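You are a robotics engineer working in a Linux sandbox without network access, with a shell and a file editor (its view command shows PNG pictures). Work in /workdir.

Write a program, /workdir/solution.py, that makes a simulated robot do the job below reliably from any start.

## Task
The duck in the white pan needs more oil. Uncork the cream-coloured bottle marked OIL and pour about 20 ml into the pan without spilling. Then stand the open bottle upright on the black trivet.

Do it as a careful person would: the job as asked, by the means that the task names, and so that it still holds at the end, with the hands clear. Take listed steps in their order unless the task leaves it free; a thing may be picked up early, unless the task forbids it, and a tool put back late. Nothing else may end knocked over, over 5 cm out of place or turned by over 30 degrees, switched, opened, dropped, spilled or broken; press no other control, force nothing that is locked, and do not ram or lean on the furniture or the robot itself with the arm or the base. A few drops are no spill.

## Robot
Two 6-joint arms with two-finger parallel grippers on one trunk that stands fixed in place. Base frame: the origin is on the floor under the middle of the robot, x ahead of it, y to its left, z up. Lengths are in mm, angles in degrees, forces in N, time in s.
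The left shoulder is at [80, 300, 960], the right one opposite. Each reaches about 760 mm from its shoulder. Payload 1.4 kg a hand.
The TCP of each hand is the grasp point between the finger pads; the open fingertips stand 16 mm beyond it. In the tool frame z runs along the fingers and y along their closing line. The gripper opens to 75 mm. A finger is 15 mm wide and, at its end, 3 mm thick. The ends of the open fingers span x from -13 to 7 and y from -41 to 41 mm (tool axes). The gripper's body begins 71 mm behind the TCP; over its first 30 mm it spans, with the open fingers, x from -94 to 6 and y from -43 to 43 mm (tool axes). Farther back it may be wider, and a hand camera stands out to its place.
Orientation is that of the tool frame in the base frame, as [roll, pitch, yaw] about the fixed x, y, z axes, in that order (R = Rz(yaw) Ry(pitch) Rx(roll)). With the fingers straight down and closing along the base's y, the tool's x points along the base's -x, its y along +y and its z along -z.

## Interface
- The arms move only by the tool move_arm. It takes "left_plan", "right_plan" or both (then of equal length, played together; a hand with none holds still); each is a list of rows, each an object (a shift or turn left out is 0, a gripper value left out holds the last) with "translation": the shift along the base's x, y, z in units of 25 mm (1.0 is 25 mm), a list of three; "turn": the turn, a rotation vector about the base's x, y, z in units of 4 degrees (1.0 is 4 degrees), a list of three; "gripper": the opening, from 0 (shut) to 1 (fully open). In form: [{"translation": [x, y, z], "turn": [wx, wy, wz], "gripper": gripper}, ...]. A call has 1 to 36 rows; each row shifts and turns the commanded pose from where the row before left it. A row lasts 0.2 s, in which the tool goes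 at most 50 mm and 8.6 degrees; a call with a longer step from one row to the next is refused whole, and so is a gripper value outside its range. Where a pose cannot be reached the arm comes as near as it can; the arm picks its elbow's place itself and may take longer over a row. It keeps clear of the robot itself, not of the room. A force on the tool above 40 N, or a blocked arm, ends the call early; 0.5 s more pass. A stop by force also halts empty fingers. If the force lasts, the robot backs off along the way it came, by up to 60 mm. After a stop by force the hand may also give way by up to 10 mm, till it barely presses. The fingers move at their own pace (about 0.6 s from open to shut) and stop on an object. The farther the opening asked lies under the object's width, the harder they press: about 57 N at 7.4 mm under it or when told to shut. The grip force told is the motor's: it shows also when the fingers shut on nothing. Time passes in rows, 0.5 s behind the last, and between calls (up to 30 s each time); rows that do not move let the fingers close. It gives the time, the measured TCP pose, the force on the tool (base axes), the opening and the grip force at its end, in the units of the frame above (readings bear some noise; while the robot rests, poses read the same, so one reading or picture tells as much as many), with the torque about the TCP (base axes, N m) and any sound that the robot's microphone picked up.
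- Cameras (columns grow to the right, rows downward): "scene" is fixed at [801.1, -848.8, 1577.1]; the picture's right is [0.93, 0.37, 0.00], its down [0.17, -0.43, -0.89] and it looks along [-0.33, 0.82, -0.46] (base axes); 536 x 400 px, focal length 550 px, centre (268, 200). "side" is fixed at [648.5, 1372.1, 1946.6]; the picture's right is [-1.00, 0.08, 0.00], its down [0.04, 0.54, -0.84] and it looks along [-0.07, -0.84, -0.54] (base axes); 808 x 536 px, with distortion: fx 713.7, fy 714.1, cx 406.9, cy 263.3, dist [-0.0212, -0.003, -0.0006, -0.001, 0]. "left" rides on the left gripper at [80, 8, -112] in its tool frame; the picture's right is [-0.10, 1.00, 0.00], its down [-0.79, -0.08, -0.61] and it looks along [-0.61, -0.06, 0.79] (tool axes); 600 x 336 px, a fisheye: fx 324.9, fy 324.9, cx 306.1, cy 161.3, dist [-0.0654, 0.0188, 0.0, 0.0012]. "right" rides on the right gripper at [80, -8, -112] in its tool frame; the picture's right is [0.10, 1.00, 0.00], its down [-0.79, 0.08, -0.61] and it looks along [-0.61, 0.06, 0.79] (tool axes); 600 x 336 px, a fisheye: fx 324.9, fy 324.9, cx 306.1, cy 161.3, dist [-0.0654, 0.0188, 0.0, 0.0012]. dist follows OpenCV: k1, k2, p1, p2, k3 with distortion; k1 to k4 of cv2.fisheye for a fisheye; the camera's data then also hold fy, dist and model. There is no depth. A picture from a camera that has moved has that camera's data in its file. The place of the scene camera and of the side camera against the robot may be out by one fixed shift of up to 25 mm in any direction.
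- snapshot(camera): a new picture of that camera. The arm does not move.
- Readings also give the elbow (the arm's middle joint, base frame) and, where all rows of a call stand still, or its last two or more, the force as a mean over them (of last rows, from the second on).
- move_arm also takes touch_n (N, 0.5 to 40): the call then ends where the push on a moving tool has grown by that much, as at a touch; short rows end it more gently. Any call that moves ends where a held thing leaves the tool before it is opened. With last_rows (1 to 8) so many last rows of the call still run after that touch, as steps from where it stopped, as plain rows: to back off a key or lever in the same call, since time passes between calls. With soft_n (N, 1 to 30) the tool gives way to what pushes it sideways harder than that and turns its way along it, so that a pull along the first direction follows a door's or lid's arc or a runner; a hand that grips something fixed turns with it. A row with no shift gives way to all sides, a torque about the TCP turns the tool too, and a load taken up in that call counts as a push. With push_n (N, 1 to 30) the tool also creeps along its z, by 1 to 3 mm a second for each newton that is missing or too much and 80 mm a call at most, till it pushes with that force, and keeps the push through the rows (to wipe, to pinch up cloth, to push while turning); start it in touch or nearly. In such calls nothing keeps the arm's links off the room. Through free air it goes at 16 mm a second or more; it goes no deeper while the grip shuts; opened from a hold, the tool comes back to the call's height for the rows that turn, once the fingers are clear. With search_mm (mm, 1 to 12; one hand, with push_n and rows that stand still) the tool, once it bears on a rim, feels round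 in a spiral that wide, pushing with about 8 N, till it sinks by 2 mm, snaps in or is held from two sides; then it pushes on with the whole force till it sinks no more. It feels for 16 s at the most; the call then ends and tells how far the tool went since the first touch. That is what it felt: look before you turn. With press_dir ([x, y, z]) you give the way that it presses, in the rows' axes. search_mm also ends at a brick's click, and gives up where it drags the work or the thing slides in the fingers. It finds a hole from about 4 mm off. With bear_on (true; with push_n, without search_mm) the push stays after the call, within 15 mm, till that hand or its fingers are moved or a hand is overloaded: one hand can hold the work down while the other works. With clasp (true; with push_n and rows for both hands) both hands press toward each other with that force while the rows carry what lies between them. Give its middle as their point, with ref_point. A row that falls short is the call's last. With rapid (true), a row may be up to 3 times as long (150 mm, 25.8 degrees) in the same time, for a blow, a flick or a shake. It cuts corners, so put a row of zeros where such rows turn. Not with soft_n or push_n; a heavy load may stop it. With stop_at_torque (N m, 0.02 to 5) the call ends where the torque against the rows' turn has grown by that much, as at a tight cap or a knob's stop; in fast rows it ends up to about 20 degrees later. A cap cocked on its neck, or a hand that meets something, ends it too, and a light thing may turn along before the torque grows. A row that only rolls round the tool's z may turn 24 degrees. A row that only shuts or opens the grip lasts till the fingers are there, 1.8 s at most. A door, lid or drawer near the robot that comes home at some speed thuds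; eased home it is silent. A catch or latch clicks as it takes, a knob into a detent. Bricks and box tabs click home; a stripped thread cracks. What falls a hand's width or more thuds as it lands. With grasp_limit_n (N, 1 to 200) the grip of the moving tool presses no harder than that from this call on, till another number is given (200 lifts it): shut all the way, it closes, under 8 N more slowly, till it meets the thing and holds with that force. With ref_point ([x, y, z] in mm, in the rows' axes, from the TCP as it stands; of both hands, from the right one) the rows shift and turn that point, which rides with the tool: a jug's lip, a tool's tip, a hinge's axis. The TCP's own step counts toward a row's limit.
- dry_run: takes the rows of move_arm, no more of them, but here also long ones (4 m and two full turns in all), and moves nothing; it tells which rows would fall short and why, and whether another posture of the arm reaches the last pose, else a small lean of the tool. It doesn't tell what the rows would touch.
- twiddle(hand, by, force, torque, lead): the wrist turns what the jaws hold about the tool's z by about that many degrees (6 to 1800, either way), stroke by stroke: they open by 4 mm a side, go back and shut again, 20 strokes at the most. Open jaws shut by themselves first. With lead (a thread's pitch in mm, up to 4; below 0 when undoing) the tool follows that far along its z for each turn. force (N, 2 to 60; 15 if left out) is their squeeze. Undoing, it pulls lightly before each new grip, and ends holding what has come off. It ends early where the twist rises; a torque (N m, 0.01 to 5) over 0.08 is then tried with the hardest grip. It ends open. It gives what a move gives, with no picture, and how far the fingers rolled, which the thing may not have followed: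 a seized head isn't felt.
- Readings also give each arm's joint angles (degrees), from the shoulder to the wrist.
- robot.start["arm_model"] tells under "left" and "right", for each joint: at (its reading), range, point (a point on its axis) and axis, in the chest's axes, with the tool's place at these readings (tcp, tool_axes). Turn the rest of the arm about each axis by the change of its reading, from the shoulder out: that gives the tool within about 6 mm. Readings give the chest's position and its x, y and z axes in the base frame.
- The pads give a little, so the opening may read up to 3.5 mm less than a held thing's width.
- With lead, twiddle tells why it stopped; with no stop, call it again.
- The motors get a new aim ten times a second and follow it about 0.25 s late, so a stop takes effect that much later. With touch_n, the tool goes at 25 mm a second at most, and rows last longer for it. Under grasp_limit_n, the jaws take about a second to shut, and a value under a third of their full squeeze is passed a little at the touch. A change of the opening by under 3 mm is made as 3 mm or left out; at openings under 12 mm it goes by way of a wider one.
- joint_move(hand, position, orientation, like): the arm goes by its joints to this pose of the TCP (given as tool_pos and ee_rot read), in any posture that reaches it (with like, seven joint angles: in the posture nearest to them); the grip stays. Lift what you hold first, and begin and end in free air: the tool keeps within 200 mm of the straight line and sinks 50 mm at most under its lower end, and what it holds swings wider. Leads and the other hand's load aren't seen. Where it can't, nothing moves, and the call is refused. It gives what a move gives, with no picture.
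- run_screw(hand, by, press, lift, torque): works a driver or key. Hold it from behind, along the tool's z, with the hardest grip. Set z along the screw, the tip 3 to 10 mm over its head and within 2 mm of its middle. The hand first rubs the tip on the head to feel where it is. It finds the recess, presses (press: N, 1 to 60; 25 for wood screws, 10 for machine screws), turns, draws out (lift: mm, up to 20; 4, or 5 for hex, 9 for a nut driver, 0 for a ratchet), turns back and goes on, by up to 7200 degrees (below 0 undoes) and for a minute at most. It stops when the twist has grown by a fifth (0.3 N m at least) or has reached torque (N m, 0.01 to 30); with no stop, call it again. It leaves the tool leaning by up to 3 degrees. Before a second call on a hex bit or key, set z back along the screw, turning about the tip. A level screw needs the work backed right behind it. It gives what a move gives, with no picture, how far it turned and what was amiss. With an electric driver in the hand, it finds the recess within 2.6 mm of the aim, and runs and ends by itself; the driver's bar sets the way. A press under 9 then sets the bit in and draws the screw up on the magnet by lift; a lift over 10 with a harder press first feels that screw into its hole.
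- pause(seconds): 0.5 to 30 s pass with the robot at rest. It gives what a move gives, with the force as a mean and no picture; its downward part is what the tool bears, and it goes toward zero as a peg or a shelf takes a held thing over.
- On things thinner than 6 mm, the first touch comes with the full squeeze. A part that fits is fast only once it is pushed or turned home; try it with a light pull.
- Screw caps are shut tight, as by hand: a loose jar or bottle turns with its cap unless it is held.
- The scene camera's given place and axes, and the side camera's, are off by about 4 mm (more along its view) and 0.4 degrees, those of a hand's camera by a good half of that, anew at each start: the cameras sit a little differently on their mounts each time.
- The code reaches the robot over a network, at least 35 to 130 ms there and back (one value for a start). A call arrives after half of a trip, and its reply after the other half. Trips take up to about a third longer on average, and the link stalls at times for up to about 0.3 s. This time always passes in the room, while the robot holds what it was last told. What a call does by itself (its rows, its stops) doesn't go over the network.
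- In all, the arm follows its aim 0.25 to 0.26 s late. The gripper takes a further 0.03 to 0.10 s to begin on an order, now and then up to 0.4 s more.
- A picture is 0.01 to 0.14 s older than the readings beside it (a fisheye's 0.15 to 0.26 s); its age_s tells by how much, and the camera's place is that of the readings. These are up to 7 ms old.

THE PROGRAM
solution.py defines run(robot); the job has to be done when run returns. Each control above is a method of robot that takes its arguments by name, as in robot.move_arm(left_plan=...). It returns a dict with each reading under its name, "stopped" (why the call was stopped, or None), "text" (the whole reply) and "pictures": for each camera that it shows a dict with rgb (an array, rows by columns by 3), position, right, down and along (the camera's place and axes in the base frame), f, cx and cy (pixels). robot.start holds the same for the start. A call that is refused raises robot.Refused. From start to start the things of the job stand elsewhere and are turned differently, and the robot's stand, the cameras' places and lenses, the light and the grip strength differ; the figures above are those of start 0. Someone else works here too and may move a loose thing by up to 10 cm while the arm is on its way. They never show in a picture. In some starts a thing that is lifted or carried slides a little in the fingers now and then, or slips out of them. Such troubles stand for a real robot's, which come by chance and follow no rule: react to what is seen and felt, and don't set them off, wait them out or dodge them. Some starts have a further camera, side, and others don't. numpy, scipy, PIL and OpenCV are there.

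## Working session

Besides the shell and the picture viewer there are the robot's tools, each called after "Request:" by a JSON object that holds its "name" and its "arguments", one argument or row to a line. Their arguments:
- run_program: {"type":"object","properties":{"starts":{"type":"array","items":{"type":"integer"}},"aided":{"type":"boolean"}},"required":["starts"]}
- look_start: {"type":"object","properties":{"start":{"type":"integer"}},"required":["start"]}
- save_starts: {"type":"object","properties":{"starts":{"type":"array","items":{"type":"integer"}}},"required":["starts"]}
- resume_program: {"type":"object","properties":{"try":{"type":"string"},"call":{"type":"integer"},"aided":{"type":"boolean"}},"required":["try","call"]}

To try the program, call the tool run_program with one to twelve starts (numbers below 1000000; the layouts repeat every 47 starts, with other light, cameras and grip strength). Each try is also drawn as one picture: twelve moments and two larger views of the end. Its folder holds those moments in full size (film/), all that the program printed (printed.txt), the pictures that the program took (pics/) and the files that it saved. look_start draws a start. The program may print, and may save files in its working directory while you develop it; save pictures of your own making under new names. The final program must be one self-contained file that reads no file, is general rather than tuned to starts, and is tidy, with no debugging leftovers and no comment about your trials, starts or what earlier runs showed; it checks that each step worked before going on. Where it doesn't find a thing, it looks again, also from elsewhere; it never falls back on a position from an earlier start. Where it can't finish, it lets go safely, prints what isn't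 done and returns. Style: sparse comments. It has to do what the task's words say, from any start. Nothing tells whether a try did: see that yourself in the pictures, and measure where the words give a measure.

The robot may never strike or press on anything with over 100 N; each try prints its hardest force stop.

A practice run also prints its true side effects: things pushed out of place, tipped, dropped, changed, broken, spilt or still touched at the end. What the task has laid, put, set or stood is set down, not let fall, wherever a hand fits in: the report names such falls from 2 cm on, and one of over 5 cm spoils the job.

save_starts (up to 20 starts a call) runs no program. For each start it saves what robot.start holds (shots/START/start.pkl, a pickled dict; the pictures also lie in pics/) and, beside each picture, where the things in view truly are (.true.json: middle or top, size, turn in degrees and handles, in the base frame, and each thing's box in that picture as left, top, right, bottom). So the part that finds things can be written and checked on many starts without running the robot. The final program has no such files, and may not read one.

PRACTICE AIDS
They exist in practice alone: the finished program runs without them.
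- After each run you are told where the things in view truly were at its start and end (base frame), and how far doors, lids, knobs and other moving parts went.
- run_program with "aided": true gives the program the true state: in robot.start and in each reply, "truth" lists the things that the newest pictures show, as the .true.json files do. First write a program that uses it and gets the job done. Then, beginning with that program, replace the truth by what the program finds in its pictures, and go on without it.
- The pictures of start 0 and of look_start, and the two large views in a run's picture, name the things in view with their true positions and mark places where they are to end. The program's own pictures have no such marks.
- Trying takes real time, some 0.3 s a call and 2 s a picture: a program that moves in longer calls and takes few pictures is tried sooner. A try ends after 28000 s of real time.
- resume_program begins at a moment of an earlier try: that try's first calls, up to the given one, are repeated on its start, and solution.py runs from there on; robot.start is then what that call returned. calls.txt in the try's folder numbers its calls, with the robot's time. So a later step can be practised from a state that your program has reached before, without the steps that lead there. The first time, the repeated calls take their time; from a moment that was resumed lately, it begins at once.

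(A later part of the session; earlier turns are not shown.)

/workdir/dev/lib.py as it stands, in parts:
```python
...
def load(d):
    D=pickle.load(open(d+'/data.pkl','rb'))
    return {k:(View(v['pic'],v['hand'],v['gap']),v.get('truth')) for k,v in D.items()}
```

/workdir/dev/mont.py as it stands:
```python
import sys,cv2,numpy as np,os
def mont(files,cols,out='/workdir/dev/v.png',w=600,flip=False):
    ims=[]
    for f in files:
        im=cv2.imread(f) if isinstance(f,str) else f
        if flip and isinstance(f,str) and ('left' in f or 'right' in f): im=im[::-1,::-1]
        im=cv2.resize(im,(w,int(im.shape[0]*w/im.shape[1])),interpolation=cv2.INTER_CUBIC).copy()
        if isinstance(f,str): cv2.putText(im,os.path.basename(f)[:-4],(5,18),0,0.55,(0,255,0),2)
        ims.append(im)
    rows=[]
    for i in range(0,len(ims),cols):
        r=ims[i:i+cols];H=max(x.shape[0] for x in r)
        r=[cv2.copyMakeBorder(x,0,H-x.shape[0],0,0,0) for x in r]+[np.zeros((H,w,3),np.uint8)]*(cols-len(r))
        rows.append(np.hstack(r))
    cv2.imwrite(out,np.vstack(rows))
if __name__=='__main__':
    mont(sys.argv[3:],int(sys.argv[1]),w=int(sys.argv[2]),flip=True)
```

View /workdir/dev/v.png

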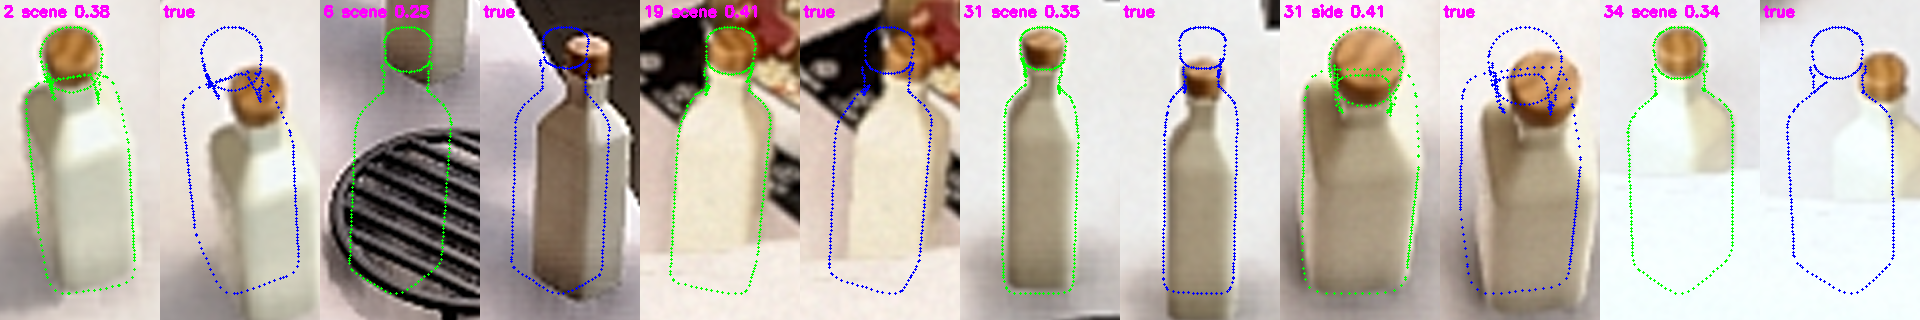

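```bash
cd /workdir; cat parts/1_geo.py parts/2_vision.py
```

```text
"""Uncork the oil bottle, pour about 20 ml into the pan, stand the bottle on the trivet.

Lengths are in mm and angles in degrees, in the base frame. A pose is (position, rotation matrix).
"""
from functools import cached_property
from itertools import product

import cv2
import numpy as np
from scipy.ndimage import gaussian_filter, maximum_filter
from scipy.spatial.transform import Rotation

UP = np.array([0.0, 0.0, 1.0])
COUNTER_Z = 900.0
TRIVET_Z, TRIVET_RADIUS = 918.0, 90.0
PAN_RIM_Z, PAN_RADIUS = 963.0, 150.0
LIP_HEIGHT, CORK_HEIGHT = 152.0, 161.0


class Trouble(Exception):
    """A step of the job did not work."""


# ---------------------------------------------------------------- geometry

def unit(v):
    return v / (np.linalg.norm(v, axis=-1, keepdims=True) + 1e-12)


def rotation(vector):
    return Rotation.from_rotvec(vector, degrees=True).as_matrix()


def rotvec(matrix):
    return Rotation.from_matrix(matrix).as_rotvec(degrees=True)


def level(heading):
    return np.array([np.cos(np.radians(heading)), np.sin(np.radians(heading)), 0.0])


def bearing(v):
    return np.degrees(np.arctan2(v[1], v[0]))


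def lean(axis):
    return np.degrees(np.arccos(np.clip(axis[2], -1, 1)))


def hand_axes(heading, pitch, roll=0.0):
    """Tool axes with the fingers pointing along heading and pitch degrees below level."""
    z = level(heading) * np.cos(np.radians(pitch)) - UP * np.sin(np.radians(pitch))
    y = level(heading + 90)
    return np.column_stack([np.cross(y, z), y, z]) @ rotation(roll * UP)


def compose(outer, inner):
    return outer[0] + outer[1] @ inner[0], outer[1] @ inner[1]


def inverse(pose):
    return -pose[1].T @ pose[0], pose[1].T


class Chain:
    """Kinematics of one arm."""

    JOINTS = [0, 1, 3, 4, 5, 6]
    STIFFNESS = np.array([80.0, 80.0, 80.0, 10.0, 10.0, 10.0])  # N m / rad

    def __init__(self, start, hand):
        model, chest = start["arm_model"][hand], np.array(start["chest position"])
        self.zero = np.array(model["at"])[self.JOINTS]
        self.limits = np.array(model["range"])[self.JOINTS]
        self.points = np.array(model["point"])[self.JOINTS] + chest
        self.axes = unit(np.array(model["axis"])[self.JOINTS])
        self.tool = (np.array(model["tcp"]) + chest,
                     Rotation.from_matrix(np.array(model["tool_axes"]).T).as_matrix())
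        self.shoulder = self.points[0]

    def forward(self, q):
        """The tool pose and the Jacobian (shift rows, then turn rows, per radian)."""
        link, points, axes = (np.zeros(3), np.eye(3)), [], []
        for point, axis, angle in zip(self.points, self.axes, q - self.zero):
            points.append(link[0] + link[1] @ point)
            axes.append(link[1] @ axis)
            turn = rotation(axis * angle)
            link = compose(link, (point - turn @ point, turn))
        tool = compose(link, self.tool)
        return tool, np.vstack([np.cross(axes, tool[0] - points).T, np.transpose(axes)])

    def solve(self, pose):
        """Joint angles for a pose, or None."""
        q, scale = np.array([0.0, 20, 110, 0, 90, 0]), np.array([1, 1, 1, 200, 200, 200.0])
        for _ in range(30):
            (p, axes), jacobian = self.forward(q)
            error = scale * np.r_[pose[0] - p, np.radians(rotvec(pose[1] @ axes.T))]
            if np.linalg.norm(error) < 0.5:
                return q
            jacobian = scale[:, None] * jacobian
            step = np.degrees(np.linalg.solve(jacobian.T @ jacobian + 25 * np.eye(6), jacobian.T @ error))
            q = np.clip(q + step * min(1, 20 / np.abs(step).max()), *self.limits.T)
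        return None

    def margin(self, *poses):
        """Degrees left to the nearest joint limit, straight elbow or folded wrist; below 0 if out of reach."""
        least = 90.0
        for pose in poses:
            q = self.solve(pose)
            if q is None:
                return -1.0
            least = min(least, *(q - self.limits[:, 0]), *(self.limits[:, 1] - q), q[2] - 32, 80 - abs(q[4] - 90))
        return least

    def give(self, q, force):
        """The shift and turn of the command with which the soft joints put out this force at the TCP."""
        before, jacobian = self.forward(q)
        after, _ = self.forward(q + np.degrees(jacobian[:3].T @ force / 1000 / self.STIFFNESS))
        return after[0] - before[0], rotvec(after[1] @ before[1].T)


# ---------------------------------------------------------------- pictures

def ramp(x, low, high):
    return np.clip((x - low) / (high - low), 0, 1)


def sample(image, pixels):
    flat = pixels.reshape(-1, pixels.shape[-2], 2).astype(np.float32)
    values = cv2.remap(image, flat, None, cv2.INTER_LINEAR, borderMode=cv2.BORDER_REPLICATE)
    return values.reshape(pixels.shape[:-1] + image.shape[2:])


class View:
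    """A picture with its camera; for a hand's camera also the hand's pose and opening."""

    def __init__(self, picture, hand=None, gap=None):
        self.rgb = np.asarray(picture["rgb"], np.float32)[..., :3]
        self.eye = np.array(picture["position"], float)
        self.axes = Rotation.from_matrix([picture[key] for key in ("right", "down", "along")]).as_matrix()
        self.focal = np.array([picture["f"], picture.get("fy", picture["f"])])
        self.middle = np.array([picture["cx"], picture["cy"]])
        self.dist = picture.get("dist", [0.0] * 5)
        self.fisheye = picture.get("model") == "fisheye"
        self.hand, self.gap = hand, gap

    def project(self, points):
        x, y, z = np.moveaxis((points - self.eye) @ self.axes.T, -1, 0)
        k = self.dist
        if self.fisheye:
            r = np.hypot(x, y) + 1e-9
            angle = np.arctan2(r, z)
            gain = angle * np.polyval([k[3], k[2], k[1], k[0], 1], angle ** 2) / r
        else:
            z = np.maximum(z, 1e-3)
            r2 = np.minimum((x * x + y * y) / z ** 2, 1.5)
            gain = np.polyval([k[4], k[1], k[0], 1], r2) / z
        return np.stack([x * gain, y * gain], -1) * self.focal + self.middle

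    def sees(self, points):
        """Which points lie in the picture and not behind the camera's own gripper."""
        u, v = np.moveaxis(self.project(points), -1, 0)
        seen = (u > 2) & (v > 2) & (u < self.rgb.shape[1] - 3) & (v < self.rgb.shape[0] - 3)
        if self.hand is not None:
            eye, ray = (self.eye - self.hand[0]) @ self.hand[1], (points - self.eye) @ self.hand[1]
            length = np.linalg.norm(ray, axis=-1)
            for reach in range(78, 190, 6):
                x, y, z = np.moveaxis(eye + ray * (reach / length)[..., None], -1, 0)
                out = np.abs(y) - self.gap / 2
                finger = (z < 18) & (x > 0.93 * z - 30) & (out > 0) & (out < 9 - 0.25 * z)
                body = (z < -66) & (np.abs(y) < 55)
                seen &= ~((finger | body) & (x < 10) & (reach < length))
        return seen

    @cached_property
    def colour(self):
        """Log brightness, red-green and yellow-blue, scaled so that faint changes of hue count."""
        r, g, b = np.moveaxis(np.log(self.rgb + 30), -1, 0)
        return np.dstack([gaussian_filter((r + g + b) / 3, 0.7),
                          gaussian_filter(2.5 * (r - g), 1.0), gaussian_filter(2.0 * ((r + g) / 2 - b), 1.0)])

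    @cached_property
    def tensor(self):
        dv, du = np.gradient(self.colour, axis=(0, 1))
        return np.dstack([(du * du).sum(-1), (dv * dv).sum(-1), (du * dv).sum(-1)])

    def edge(self, pixels, normals):
        """The strength of edges across the normals, less that of edges along them."""
        uu, vv, uv = np.moveaxis(sample(self.tensor, pixels), -1, 0)
        nu, nv = np.moveaxis(normals, -1, 0)
        return np.sqrt(np.maximum((uu - vv) * (nu * nu - nv * nv) + 4 * uv * nu * nv - 0.4 * (uu + vv), 0))

    @cached_property
    def woodiness(self):
        r, g, b = np.moveaxis(gaussian_filter(self.rgb, (0.6, 0.6, 0)), -1, 0)
        hue = (g - b) / np.maximum(r - b, 1)
        return ramp((r - b) / (r + 10), 0.15, 0.45) * ramp(hue, 0.18, 0.33) * ramp(hue, 0.8, 0.65)


# ---------------------------------------------------------------- the bottle and its cork

def surface(profile, aspect=1.0, power=2.0):
    """Points and normals of a body whose superelliptic section follows a (radius, height) profile."""
    profile = np.array(profile, float)
    rings = np.vstack([np.linspace(a, b, int(np.linalg.norm(b - a) / 3) + 1, endpoint=False)
                       for a, b in zip(profile, profile[1:])] + [profile[-1]])
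    angles = np.linspace(0, 2 * np.pi, 48, endpoint=False)
    section = np.column_stack([np.cos(angles), np.sin(angles), 0 * angles])
    section = section / (np.abs(section) ** power).sum(1, keepdims=True) ** (1 / power) * [1, aspect, 0]
    points = rings[:, :1, None] * section + rings[:, 1:, None] * UP
    return points, unit(np.cross(np.roll(points, -1, 1) - np.roll(points, 1, 1), np.gradient(points, axis=0)))


BOTTLE = surface([(20, 0), (22.5, 0.3), (24, 1.5), (24.5, 4), (24.5, 106), (23.7, 112), (20.8, 118), (11.3, 131),
                  (11.2, 146), (12.5, 148), (12.5, 151)], aspect=43 / 49, power=5.4)
CORK = surface([(11, 153.9), (12.2, 154), (12.7, 155), (13.5, 166), (12.9, 168), (11.5, 169), (9, 169.2)])


def outline(shapes, pose, view):
    """The visible points of the shapes' silhouette, their pixels and the normals in the picture."""
    eye, found = (view.eye - pose[0]) @ pose[1], []
    for points, normals in shapes:
        both = np.concatenate([points, normals], -1)
        facing = ((points - eye) * normals).sum(-1)
        for a, b, fa, fb in ((both, np.roll(both, 1, 1), facing, np.roll(facing, 1, 1)),
                             (both[1:], both[:-1], facing[1:], facing[:-1])):
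            cut = fa * fb < 0
            found.append(a[cut] + (b[cut] - a[cut]) * (fa[cut] / (fa[cut] - fb[cut]))[:, None])
    found = np.vstack(found)
    points, normals = pose[0] + found[:, :3] @ pose[1].T, found[:, 3:] @ pose[1].T
    seen = view.sees(points)
    pixels = view.project(points[seen])
    return points[seen], pixels, unit(view.project(points[seen] + normals[seen]) - pixels)


def support(shapes, pose, view):
    """How well the picture's edges bear out the silhouette, from 0 to 1."""
    _, pixels, normals = outline(shapes, pose, view)
    if len(pixels) < 20:
        return 0.0
    before, on, beyond = view.edge(pixels + np.array([-1.5, 0, 1.5])[:, None, None] * normals, normals)
    return float(np.mean(on / (0.015 + np.maximum(on, np.maximum(before, beyond))) * ramp(on / (1e-6 + np.maximum(before, beyond)), 0.6, 1.3)))


def fit(shapes, pose, view, spread, widths=(4, 3, 2, 1.5, 1, 1), prior=None):
    """Draw the silhouette onto the edges. spread: how far shift (mm) and turn (degrees) may be off the prior."""
    prior = prior or pose
    stiffness = 4 / np.square(spread)
    for width in widths:
        points, pixels, normals = outline(shapes, pose, view)
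        if len(pixels) < 20:
            break
        offsets = np.linspace(-2.5, 2.5, 21) * max(width, 1.2)
        strength = view.edge(pixels[:, None] + offsets[:, None] * normals[:, None], normals[:, None])
        near = np.exp(-0.5 * (offsets / (1.5 * width)) ** 2)
        likely = strength ** 2 * (strength / (0.01 + maximum_filter(strength, (1, 7)))) ** 2 / (strength + 0.03) ** 1.5 * near
        total = likely.sum(1) + 1e-9
        wanted = likely @ offsets / total
        weight = total / (total + 0.1) / (1 + (wanted / width) ** 2)
        pivot = pose[0] + 100 * pose[1][:, 2]
        motions = [axis + 0 * points for axis in pose[1].T] + [np.radians(np.cross(axis, points - pivot)) for axis in pose[1].T]
        jacobian = ((view.project(points + np.array(motions)) - pixels) * normals).sum(-1)
        off = np.r_[(prior[0] + 100 * prior[1][:, 2] - pivot) @ pose[1], rotvec(pose[1].T @ prior[1])]
        step = np.linalg.solve((jacobian * weight) @ jacobian.T + np.diag(stiffness),
                               jacobian @ (weight * wanted) + stiffness * off)
        axes = pose[1] @ rotation(step[3:])
        pose = pivot + pose[1] @ step[:3] - 100 * axes[:, 2], axes
    return pose


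def cork_candidates(view, places, count):
    """The places of a grid at which the picture shows a cork-sized spot of wood."""
    pixels = view.project(places)
    scale = view.focal[0] / np.linalg.norm(places - view.eye, axis=-1)[..., None]
    sums = cv2.integral(view.woodiness, sdepth=cv2.CV_32F)

    def total(half):
        return sum(du * dv * sample(sums, pixels + 0.5 + half * scale * [du, dv]) for du in (-1, 1) for dv in (-1, 1))

    score = (total(8) / 256 - (total(26) - total(17)) / 1548) / scale[..., 0] ** 2 * view.sees(places)
    peaks = (score == maximum_filter(score, 9)) & (score > max(0.15, 0.5 * score.max()))
    return places[peaks][np.argsort(-score[peaks])[:count]]


def grid(origin, first, second):
    return origin + first[:, None] + second[None]


def plane(xs, ys, z):
    return grid(z * UP, np.outer(xs, [1, 0, 0]), np.outer(ys, [0, 1, 0]))


def cork_of(pose):
    return pose[0] + CORK_HEIGHT * pose[1][:, 2]


def best_fit(shapes, starts, view, spread):
    """The support and the pose of the best fit from any of the starting poses."""
    def ranked(pairs, widths):
        poses = [(fit(shapes, pose, view, spread, widths, start), start) for pose, start in pairs]
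        return sorted(((support(shapes, pose, view), pose, start) for pose, start in poses), key=lambda r: -r[0])

    rough = ranked([(start, start) for start in starts], (3, 2, 1.5))
    fine = ranked([(pose, start) for _, pose, start in rough[:5]], (2, 1.5, 1, 1, 1))
    return fine[0][:2] if fine else (0.0, None)


def bottle_starts(view, corks, axes, yaws=(0,), ranges=(1,), leans=(0,)):
    for cork, yaw, scale, tip in product(corks, yaws, ranges, leans):
        turned = rotation(tip * view.axes[2]) @ axes @ rotation(yaw * UP)
        yield view.eye + scale * (cork - view.eye) - CORK_HEIGHT * turned[:, 2], turned


def search_bottle(view):
    """Look for the corked bottle all over the front of the counter."""
    corks = cork_candidates(view, plane(np.arange(300, 720, 4), np.arange(-480, 400, 4), COUNTER_Z + CORK_HEIGHT), 4)
    if view.hand is None:
        return best_fit([BOTTLE, CORK], bottle_starts(view, corks, np.eye(3), range(0, 180, 30)), view, [10, 10, 4, 1, 1, 20])
    starts = bottle_starts(view, corks[:2], np.eye(3), range(0, 180, 30), (0.8, 0.9, 1, 1.1, 1.22))
    return best_fit([BOTTLE, CORK], starts, view, [25, 25, 25, 4, 4, 20])


def measure_bottle(view, guess, reach, yaws=(0,), ranges=(0.92, 1, 1.08), leans=(-4, 0, 4), twist=4):
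    """Fit the corked bottle within reach of where it is expected."""
    steps = np.arange(-reach, reach + 1, 2.0)
    corks = cork_candidates(view, grid(cork_of(guess), np.outer(steps, view.axes[0]), np.outer(steps, view.axes[1])), 2)
    starts = bottle_starts(view, corks, guess[1], yaws, ranges, leans)
    return best_fit([BOTTLE, CORK], starts, view, [25, 25, 25, 4, 4, twist])
```

```bash
cd /workdir; cat parts/3_motion.py; cat dev/trace.py; cat dev/lib.py; ls dev runs
```

```text
# ---------------------------------------------------------------- motion

class Arms:
    """Moves by the measured pose, so that sag and friction are made up for."""

    def __init__(self, robot):
        self.robot, self.reading = robot, robot.start
        self.chain = {hand: Chain(robot.start, hand) for hand in ("left", "right")}

    def pose(self, hand):
        return (np.array(self.reading[hand + "_tool_pos"]),
                Rotation.from_euler("xyz", self.reading[hand + "_ee_rot"], degrees=True).as_matrix())

    def joints(self, hand):
        return np.array(self.reading[hand + "_joint angles"])[Chain.JOINTS]

    def gap(self, hand):
        return self.reading[hand + "_finger_gap"]

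    def look(self, camera):
        picture = self.robot.snapshot(camera=camera)["pictures"][camera]
        if camera in self.chain:
            return View(picture, self.pose(camera), self.gap(camera))
        return View(picture)

    def wait(self, seconds):
        self.reading = self.robot.pause(seconds=seconds)

    def shift(self, pace=1.0, rest=0, **moves):
        """Shift and turn the commanded poses, hand=(shift, turn), with a soft start and end."""
        size = max(max(np.linalg.norm(d) / 40, np.linalg.norm(w) / 7) for d, w in moves.values()) / pace
        count = 1 if size < 0.35 else int(np.ceil(size + 1.5))
        shares = np.minimum(np.minimum(np.arange(1, count + 1), np.arange(count, 0, -1)), 2.5)
        shares = np.r_[shares / shares.sum(), np.zeros(rest)]
        for first in range(0, len(shares), 36):
            self.reading = self.robot.move_arm(**{
                hand + "_plan": [{"translation": (d * share / 25).tolist(), "turn": (w * share / 4).tolist()}
                                 for share in shares[first:first + 36]] for hand, (d, w) in moves.items()})
            if self.reading["stopped"]:
                raise Trouble("a move was stopped: %s" % self.reading["stopped"])

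    def error(self, hand, target):
        p, axes = self.pose(hand)
        return target[0] - p, rotvec(target[1] @ axes.T)

    def go(self, pace=1.0, exact=False, **targets):
        """Move to the poses, hand=pose; with exact, correct what is left and come to rest."""
        for attempt in range(4 if exact else 1):
            errors = {hand: self.error(hand, target) for hand, target in targets.items()}
            if attempt and all(np.linalg.norm(d) < 3 and np.linalg.norm(w) < 1 for d, w in errors.values()):
                break
            self.shift(pace, rest=int(exact), **errors)

    def grip(self, hand, opening):
        self.reading = self.robot.move_arm(**{hand + "_plan": [{"gripper": opening / 75}, {"translation": [0, 0, 0]}]})
        return self.gap(hand)


np.set_printoptions(precision=1,suppress=True,linewidth=200)
_go=Arms.go
def _traced(self,pace=1.0,exact=False,**targets):
    _go(self,pace,exact,**targets)
    for h,t in targets.items():
        d,w=self.error(h,t); LOG('go',h,self.reading['t'],'to',t[0],'err',d,w,'F',self.reading[h+'_contact_force'],'q',self.joints(h).round())
    extra=[l for l in self.reading['text'].split('\n') if l and not l.startswith(('t:','left_','right_','chest','left joints','right joints','stops so far'))]
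    if extra: LOG('   !',extra)
Arms.go=_traced
def LOG(*a):
    with open('log.txt','a') as f: print(*a,file=f)
def thing(T,name):
    return [t for t in T if t['name']==name and 'centre' in t][0]
import sys,pickle,glob,time,json,os
sys.path.insert(0,'/workdir/dev')
exec(open('/workdir/parts/1_geo.py').read()); exec(open('/workdir/parts/2_vision.py').read())
from mont import mont
np.set_printoptions(precision=1,suppress=True,linewidth=200)
def thing(T,name):
    L=[t for t in T if t['name']==name and 'centre' in t]
    return L[0] if L else None
def draw(view,shapes,pose,label='',size=300,col=(0,255,0),flip=True):
    _,px,_=outline(shapes,pose,view)
    if len(px)==0: px=view.middle[None]
    c=(px.min(0)+px.max(0))/2; h=max(np.ptp(px,axis=0).max()*0.6,20); k=size*2/(2*h)
    M=np.array([[k,0,size/2-k*c[0]],[0,k,size-k*c[1]]])
    im=cv2.warpAffine(view.rgb[:,:,::-1].astype(np.uint8),M,(size,2*size),flags=cv2.INTER_CUBIC)
    for p in px@M[:,:2].T+M[:,2]: cv2.circle(im,tuple(int(round(x)) for x in p),1,col,-1)
    if flip and view.hand is not None: im=im[::-1,::-1].copy()
    for i,l in enumerate(label.split('\n')): cv2.putText(im,l,(3,16+18*i),0,0.5,(255,0,255),2)
    return im
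def load(d):
    D=pickle.load(open(d+'/data.pkl','rb'))
    return {k:(View(v['pic'],v['hand'],v['gap']),v.get('truth')) for k,v in D.items()}
dev:
base.py
bott.png
cam.py
kin.py
lib.py
mont.py
quick.py
scan.py
scan2.py
scene0.png
scene1.png
sets.pkl
show.py
side0.png
t1.py
t2.py
t3.py
table.py
trace.py
v.png
v1.png
z.py

runs:
003_start1
004_start1
005_start1
006_start1
007_start1
008_start1
009_start1
010_start1
011_start1
012_start1
013_start0
013_start12
013_start2
013_start3
013_start7
013_start9
```

```bash
cd /workdir; sed -n '/^def run/,$p' solution.py; cat dev/t1.py dev/t3.py dev/show.py dev/mont.py dev/z.py
```

```text
def run(robot):
    A=Arms(robot); data={}
    T=[t for t in robot.start['truth']]
    b=thing(T,'oil bottle'); B=np.array(b['centre'][:2]+[900.]); tv=np.array(thing(T,'trivet')['centre']); pan=np.array(thing(T,'shallow casserole pan')['centre'])
    def snap(tag,c):
        r=robot.snapshot(camera=c)
        data[tag]=dict(pic=r['pictures'][c],hand=A.pose(c) if c in A.chain else None,gap=A.gap(c) if c in A.chain else None,truth=r['truth'])
        pickle.dump(data,open('data.pkl','wb'))
    if A.pose('left')[0][2]<1000:
        A.go(**{h:(A.pose(h)[0]*[1,1,0]+1030*UP,A.pose(h)[1]) for h in A.chain})
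    A.go(**{h:(np.array([270,A.pose(h)[0][1],1160]),hand_axes(0,55)) for h in A.chain})
    ch=A.chain['right']; nat=bearing(B-ch.shoulder)
    for back in range(135,260,15):
        L1=(B-back*level(nat)+220*UP,hand_axes(nat,52))
        if ch.margin(L1)>5: break
    A.go(exact=True,right=L1,left=(np.array([290,330,1130.]),hand_axes(-25,68))); snap('top','right'); snap('survey','left')
    def poses(h): return [(B-60*level(h)+158*UP,hand_axes(h,30)),(B-25*level(h)+115*UP,hand_axes(h,18)),(B+88*UP,hand_axes(h,15))]
    h=max((nat+(b['yaw']-nat)%90-k for k in (0,90)),key=lambda h:ch.margin(*poses(h)))
    LOG('bottle',B,'yaw',b['yaw'],'nat',nat,'heading',h,'margin',ch.margin(*poses(h)))
    for tag,p in zip('ABG',poses(h)):
        A.go(pace=.6,exact=True,right=p); snap(tag,'right')
    LOG('gap',A.grip('right',0),A.reading['t']); snap('held0','right')
    A.go(pace=.5,right=(A.pose('right')[0]+90*UP,A.pose('right')[1]))
    S=np.array([375,0,1190.]); Tl=rotation(18*level(87+90)); u=Tl[:,2]
    A.go(exact=True,right=(S-73*u,Tl@hand_axes(87,15))); snap('held1','right'); LOG('gap',A.gap('right'))
    A.go(left=(S-140*(Tl@level(-75))+15*u,Tl@hand_axes(-60,48)))
    A.go(exact=True,left=(S-80*(Tl@level(-75))+10*u,Tl@hand_axes(-75,48))); snap('cork','left'); snap('scene','scene')
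    print(A.reading['t'],A.gap('right'))
from lib import *
ims=[];sets=[]
for d in sorted(glob.glob('runs/013*')):
    D=load(d); b=thing(D['top'][1],'oil bottle')
    for tag in ('top','A','B','cork'):
        v,T=D[tag]; t=time.time()
        if tag=='cork':
            Tl=rotation(18*level(177)); bb=thing(T,'oil bottle'); ax=Tl@rotation(bb['yaw']*UP); g=(np.array(bb['centre'])-76*ax[:,2],ax)
        else: g=(np.array(b['centre'][:2]+[900.]),rotation(b['yaw']*UP))
        c=g[0]+CORK_HEIGHT*g[1][:,2]; s=np.arange(-45,46,2.)[:,None]
        C=cork_candidates(v,grid(c,s*v.axes[0],s*v.axes[1]),1)
        p=(g[0]+C[0]-c,g[1])
        p=fit([BOTTLE,CORK],p,v,[25,25,25,4,4,4],(8,6,4,3,2,1.5,1,1))
        sc=support([BOTTLE,CORK],p,v)
        print(d[-7:],tag,C[0]-c,p[0]+CORK_HEIGHT*p[1][:,2]-c,rotvec(p[1]@g[1].T),'%.2f'%sc,'%.2fs'%(time.time()-t))
        ims.append(draw(v,[BOTTLE,CORK],p,f'{d[-7:]} {tag} {sc:.2f}',240)); sets.append((d,tag,p))
mont(ims,8,w=240); pickle.dump(sets,open('dev/sets.pkl','wb'))
from lib import *
ims=[]
for i in range(40):
    st=pickle.load(open(f'shots/{i}/start.pkl','rb'))
    Ts={c:json.load(open(f'shots/{i}/pics/000_{c}.true.json')) for c in ('scene','side')}
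    Ts={c:(T if isinstance(T,list) else T['things']) for c,T in Ts.items()}
    b=thing(Ts['scene']+Ts['side'],'oil bottle'); row=f'{i:2} '
    for c in ('scene','side'):
        v=View(st['pictures'][c]); t=time.time(); sc,p=search_bottle(v)
        if p is None: row+=f'| {c} none'+' '*40; continue
        e=p[0][:2]-b['centre'][:2]; y=(bearing(p[1][:,0])-b['yaw']+45)%90-45
        row+=f'| {c} {sc:.2f} err {e[0]:5.0f} {e[1]:5.0f} yaw {y:4.0f} {time.time()-t:.1f}s {"BAD" if np.hypot(*e)>35 else "   "}'
        if np.hypot(*e)>35 or sc<.42:
            ims.append(draw(v,[BOTTLE,CORK],p,f'{i} {c} {sc:.2f}',160))
            ims.append(draw(v,[BOTTLE,CORK],(np.array(b['centre'][:2]+[900]),rotation(b['yaw']*UP)),'true',160,(255,0,0)))
    print(row,flush=True)
if ims: mont(ims,12,w=160)
import sys,pickle,cv2,numpy as np,glob
sys.path.insert(0,'dev')
from mont import mont
tags=sys.argv[1].split(','); ims=[]
for d in sys.argv[2:]:
    D=pickle.load(open(d+'/data.pkl','rb'))
    for t in tags:
        im=D[t]['pic']['rgb'][:,:,::-1]
        if D[t]['hand'] is not None: im=im[::-1,::-1]
        im=im.copy(); cv2.putText(im,d.split('_')[-1]+' '+t,(5,18),0,0.6,(0,255,0),2); ims.append(im)
mont(ims,len(tags),w=min(600,2000//len(tags)))
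import sys,cv2,numpy as np,os
def mont(files,cols,out='/workdir/dev/v.png',w=600,flip=False):
    ims=[]
    for f in files:
        im=cv2.imread(f) if isinstance(f,str) else f
        if flip and isinstance(f,str) and ('left' in f or 'right' in f): im=im[::-1,::-1]
        im=cv2.resize(im,(w,int(im.shape[0]*w/im.shape[1])),interpolation=cv2.INTER_CUBIC).copy()
        if isinstance(f,str): cv2.putText(im,os.path.basename(f)[:-4],(5,18),0,0.55,(0,255,0),2)
        ims.append(im)
    rows=[]
    for i in range(0,len(ims),cols):
        r=ims[i:i+cols];H=max(x.shape[0] for x in r)
        r=[cv2.copyMakeBorder(x,0,H-x.shape[0],0,0,0) for x in r]+[np.zeros((H,w,3),np.uint8)]*(cols-len(r))
        rows.append(np.hstack(r))
    cv2.imwrite(out,np.vstack(rows))
if __name__=='__main__':
    mont(sys.argv[3:],int(sys.argv[1]),w=int(sys.argv[2]),flip=True)
import sys,cv2,glob,numpy as np,os
sys.path.insert(0,'dev')
from mont import mont
def crop(files,box,cols,w,flip=True):
    ims=[]
    for f in files:
        im=cv2.imread(f)
        if flip: im=im[::-1,::-1]
        x0,y0,x1,y1=box; im=im[y0:y1,x0:x1]
        im=cv2.resize(im,(w,int(im.shape[0]*w/im.shape[1])),interpolation=cv2.INTER_CUBIC).copy()
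        cv2.putText(im,os.path.basename(f)[:3],(3,14),0,0.5,(0,255,0),1); ims.append(im)
    mont(ims,cols,w=w)
if __name__=='__main__':
    crop(sys.argv[4:],[int(x) for x in sys.argv[3].split(',')],int(sys.argv[1]),int(sys.argv[2]))
```

```bash
cd /workdir; cat runs/013_start0/log.txt; cat runs/013_start9/log.txt; python dev/show.py top,A,G,cork runs/013_start0 runs/013_start2 runs/013_start3 runs/013_start9; python - <<'E'
import pickle
st=pickle.load(open('shots/0/start.pkl','rb'))
print(st['arm_model']['right']); print(st['text'][:1500])
E
```

```text
go left 1.0 to [ 270.   301.9 1160. ] err [-33.3   0.3 100. ] [ -0.3 -25.9  -0.1] F [4.2, 1.1, 3.6] q [-0. -2. 88. 86. 90. -0.]
go right 1.0 to [ 270.  -460.7 1160. ] err [ 32.3  -1.  122.2] [ -0.3 -33.2   0.3] F [-0.3, 0.4, -2.7] q [-36.   0.  91.  88.  89. -36.]
   ! ['right hand out of reach, approached as far as the arm can: row 2 (row 2: joint 4 at its end (1 is at the shoulder); short by 20.0 mm and 5.0 degrees)']
go right 5.2 to [ 294.9 -204.7 1120. ] err [ 9.2 50.4 15.8] [ 1.5 -7.1  4.3] F [0.8, -0.8, 1.6] q [  9. -20.  94.  76.  84.  -7.]
go left 5.2 to [ 290.  330. 1130.] err [-9.4 11.9 35.1] [ -1.3  -4.2 -10.7] F [-0.6, -1.4, -3.2] q [ -5.  -7.  84.  87.  84. -18.]
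   ! ['left hand out of reach, approached as far as the arm can: row 1 (row 1: joint 4 at its end (1 is at the shoulder); short by 5.0 mm and 1.0 degrees)']
bottle [ 420. -154.  900.] yaw 37.0 nat 22.056080059577535 heading 37.0 margin 28.22125613064449
go right 9.2 to [ 372.1 -190.1 1058. ] err [-0.1 -0.1  0.7] [0.  0.4 0.1] F [0.3, -1.6, 1.9] q [ 10. -26. 125.  24.  67. -14.]
go right 11.1 to [ 400. -169. 1015.] err [ 0.5 -0.4 -2.8] [ 0.3 -0.2 -0. ] F [0.2, -0.1, 1.0] q [ 11. -23. 142.  -8.  66.  -9.]
go right 12.8 to [ 420. -154.  988.] err [-1.  -0.3  1.5] [ 0.1 -0.  -0.3] F [-1.4, -0.8, 1.6] q [ 13. -14. 147. -26.  66.  -7.]
gap 42.6 14.6
go right 16.5 to [ 422.3 -153.6 1077.5] err [ 8.3  2.3 31.1] [ 1.2 -5.4  0.3] F [0.8, -0.1, -5.1] q [ 13. -20. 132.  -1.  67.  -6.]
go right 21.3 to [ 373.8  -22.5 1120.6] err [ 0.4 -0.   0.4] [-0.1 -0.3 -0.4] F [1.6, -0.3, -2.2] q [ 28.  10.  74.  58.  44. -43.]
gap 42.6
go left 24.0 to [ 338.7  133.4 1163.1] err [ 4.9 -1.6 -2.4] [-0.2  0.1 -0.4] F [0.4, 1.0, 1.5] q [ 13. -10.  84.  63.  47. -25.]
go left 26.6 to [ 354.3   76.6 1176. ] err [-0.3  0.4 -0.3] [-0.3 -0.2  0.2] F [-3.5, -0.3, -3.5] q [ 21.   3.  70.  67.  43. -34.]
go left 1.8 to [ 306.8  302.3 1030. ] err [ 1.1 -0.3  1.2] [0. 0. 0.] F [-6.6, 0.3, -5.3] q [-0.  4. 89. 86. 90. -0.]
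go right 1.8 to [ 306.  -302.3 1030. ] err [ 2.7 -1.3  3.3] [ 0.  -0.2 -0.1] F [-4.6, 0.1, -3.7] q [ 0.  4. 90. 86. 90. -0.]
go left 3.9 to [ 270.   302.6 1160. ] err [-1.4 -0.3  3.7] [ 0.1 -1.1 -0.1] F [-0.4, 0.1, -4.8] q [ -1. -20.  81.  85.  89.  -1.]
go right 3.9 to [ 270. -301. 1160.] err [-1.8  1.1 -0.3] [-0.  -0.9  0.1] F [0.0, -0.4, -1.8] q [ -1. -20.  79.  86.  90.  -0.]
go right 8.4 to [ 383.  -302.9 1120. ] err [ 6.1  0.3 -1.1] [-0.  -0.3 -0.1] F [-1.9, -0.9, -3.5] q [-1. -8. 84. 66. 90. -0.]
go left 8.4 to [ 290.  330. 1130.] err [ 3.6  9.9 -4.3] [ 0.9  5.6 -7.6] F [0.6, -0.1, 4.1] q [ -8. -14.  80.  88.  79. -24.]
   ! ['left hand out of reach, approached as far as the arm can: row 2 (row 2: joint 4 at its end (1 is at the shoulder); short by 4.0 mm and 4.0 degrees)']
bottle [ 518. -304.  900.] yaw 63.0 nat -0.4754727324478732 heading -27.0 margin 41.94197347052096
go right 13.7 to [ 464.5 -276.8 1058. ] err [-0.7  0.1  0.3] [-0.1  0.   0.2] F [1.2, -0.6, 2.1] q [ 15.  -5. 108.  24. 125.  24.]
go right 18.8 to [ 495.7 -292.7 1015. ] err [-1.3 -0.2 -0.8] [ 0.1 -0.   0.2] F [-2.6, 0.0, -2.9] q [ 13.  -2. 125. -10. 128.  15.]
go right 21.8 to [ 518. -304.  988.] err [-0.7  0.6  1.1] [0.  0.2 0.2] F [0.2, -0.3, 0.2] q [ 11.   5. 129. -26. 127.  11.]
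gap 48.6 23.4
go right 25.4 to [ 519.2 -304.1 1077.1] err [ 8.6  0.1 33. ] [ 1.  -5.5 -0.2] F [1.7, -0.9, -5.1] q [ 11.  -0. 117.  -2. 126.  11.]
go right 32.4 to [ 373.8  -22.5 1120.6] err [ 0.3 -0.5  0.6] [ 0.1  0.3 -0.3] F [1.7, -0.5, -1.5] q [ 28.  10.  74.  58.  44. -43.]
gap 48.6
go left 34.9 to [ 338.7  133.4 1163.1] err [-0.7 -1.1  2.6] [-0.6 -0.8 -0.4] F [0.6, 1.0, -0.7] q [ 13.  -9.  84.  63.  47. -25.]
go left 37.6 to [ 354.3   76.6 1176. ] err [-0.1  1.2 -1. ] [0.1 0.3 0.4] F [-1.1, 0.1, -1.2] q [ 21.   2.  70.  66.  43. -34.]
{'at': [-36.2, 1.49, 0.0, 90.83, 88.13, 90.09, -35.89], 'range': [[-148.0, 173.0], [-88.0, 118.0], [0.0, 0.0], [2.0, 175.0], [-88.0, 88.0], [2.0, 178.0], [-118.0, 118.0]], 'point': [[60.0, -300.0, -40.9], [76.2, -311.8, 0.0], [76.2, -311.8, 0.0], [81.7, -315.8, 263.9], [281.2, -461.9, 314.0], [312.6, -484.9, 239.7], [280.4, -461.4, 204.7]], 'axis': [[0.0, 0.0, 1.0], [0.5907, 0.8069, 0.0], [0.0, 0.0, 0.0], [0.5907, 0.8069, 0.0], [0.5907, 0.8069, 0.0], [-0.8069, 0.5906, 0.0078], [-0.0072, 0.0034, -1.0]], 'slides': [False, False, False, False, False, False, False], 'tcp': [235.5, -460.7, 74.0], 'tool_axes': [[-1.0, 0.0055, 0.0072], [0.0055, 1.0, 0.0033], [-0.0072, 0.0034, -1.0]]}
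t: 0.0
left_tool_pos: [313.1, 301.9, 1032.9]
left_ee_rot: [179.6, 2.1, 179.9]
left_contact_force: [0.0, 0.4, -0.1]
left_wrist_torque: [-0.01, -0.04, 0.02]
left_finger_gap: 75.0
left_grasp_force: 0.0
left_joint angles: [-0.1, 4.6, 0.0, 87.4, 85.9, 90.4, -0.2]
left_elbow: [100.9, 300.1, 1222.9]
right_tool_pos: [235.4, -460.7, 1034.1]
right_ee_rot: [179.8, -0.4, 179.7]
right_contact_force: [-0.9, 0.3, 0.2]
right_wrist_torque: [-0.02, 0.01, 0.0]
right_finger_gap: 75.0
right_grasp_force: 0.0
right_joint angles: [-36.2, 1.5, 0.0, 90.8, 88.1, 90.1, -35.9]
right_elbow: [82.0, -316.1, 1223.9]
chest position: [-0.1, 0.1, 960.1]
chest axes: [[1.0, 0.0, 0.0], [0.0, 1.0, 0.0], [0.0, 0.0, 1.0]]
```

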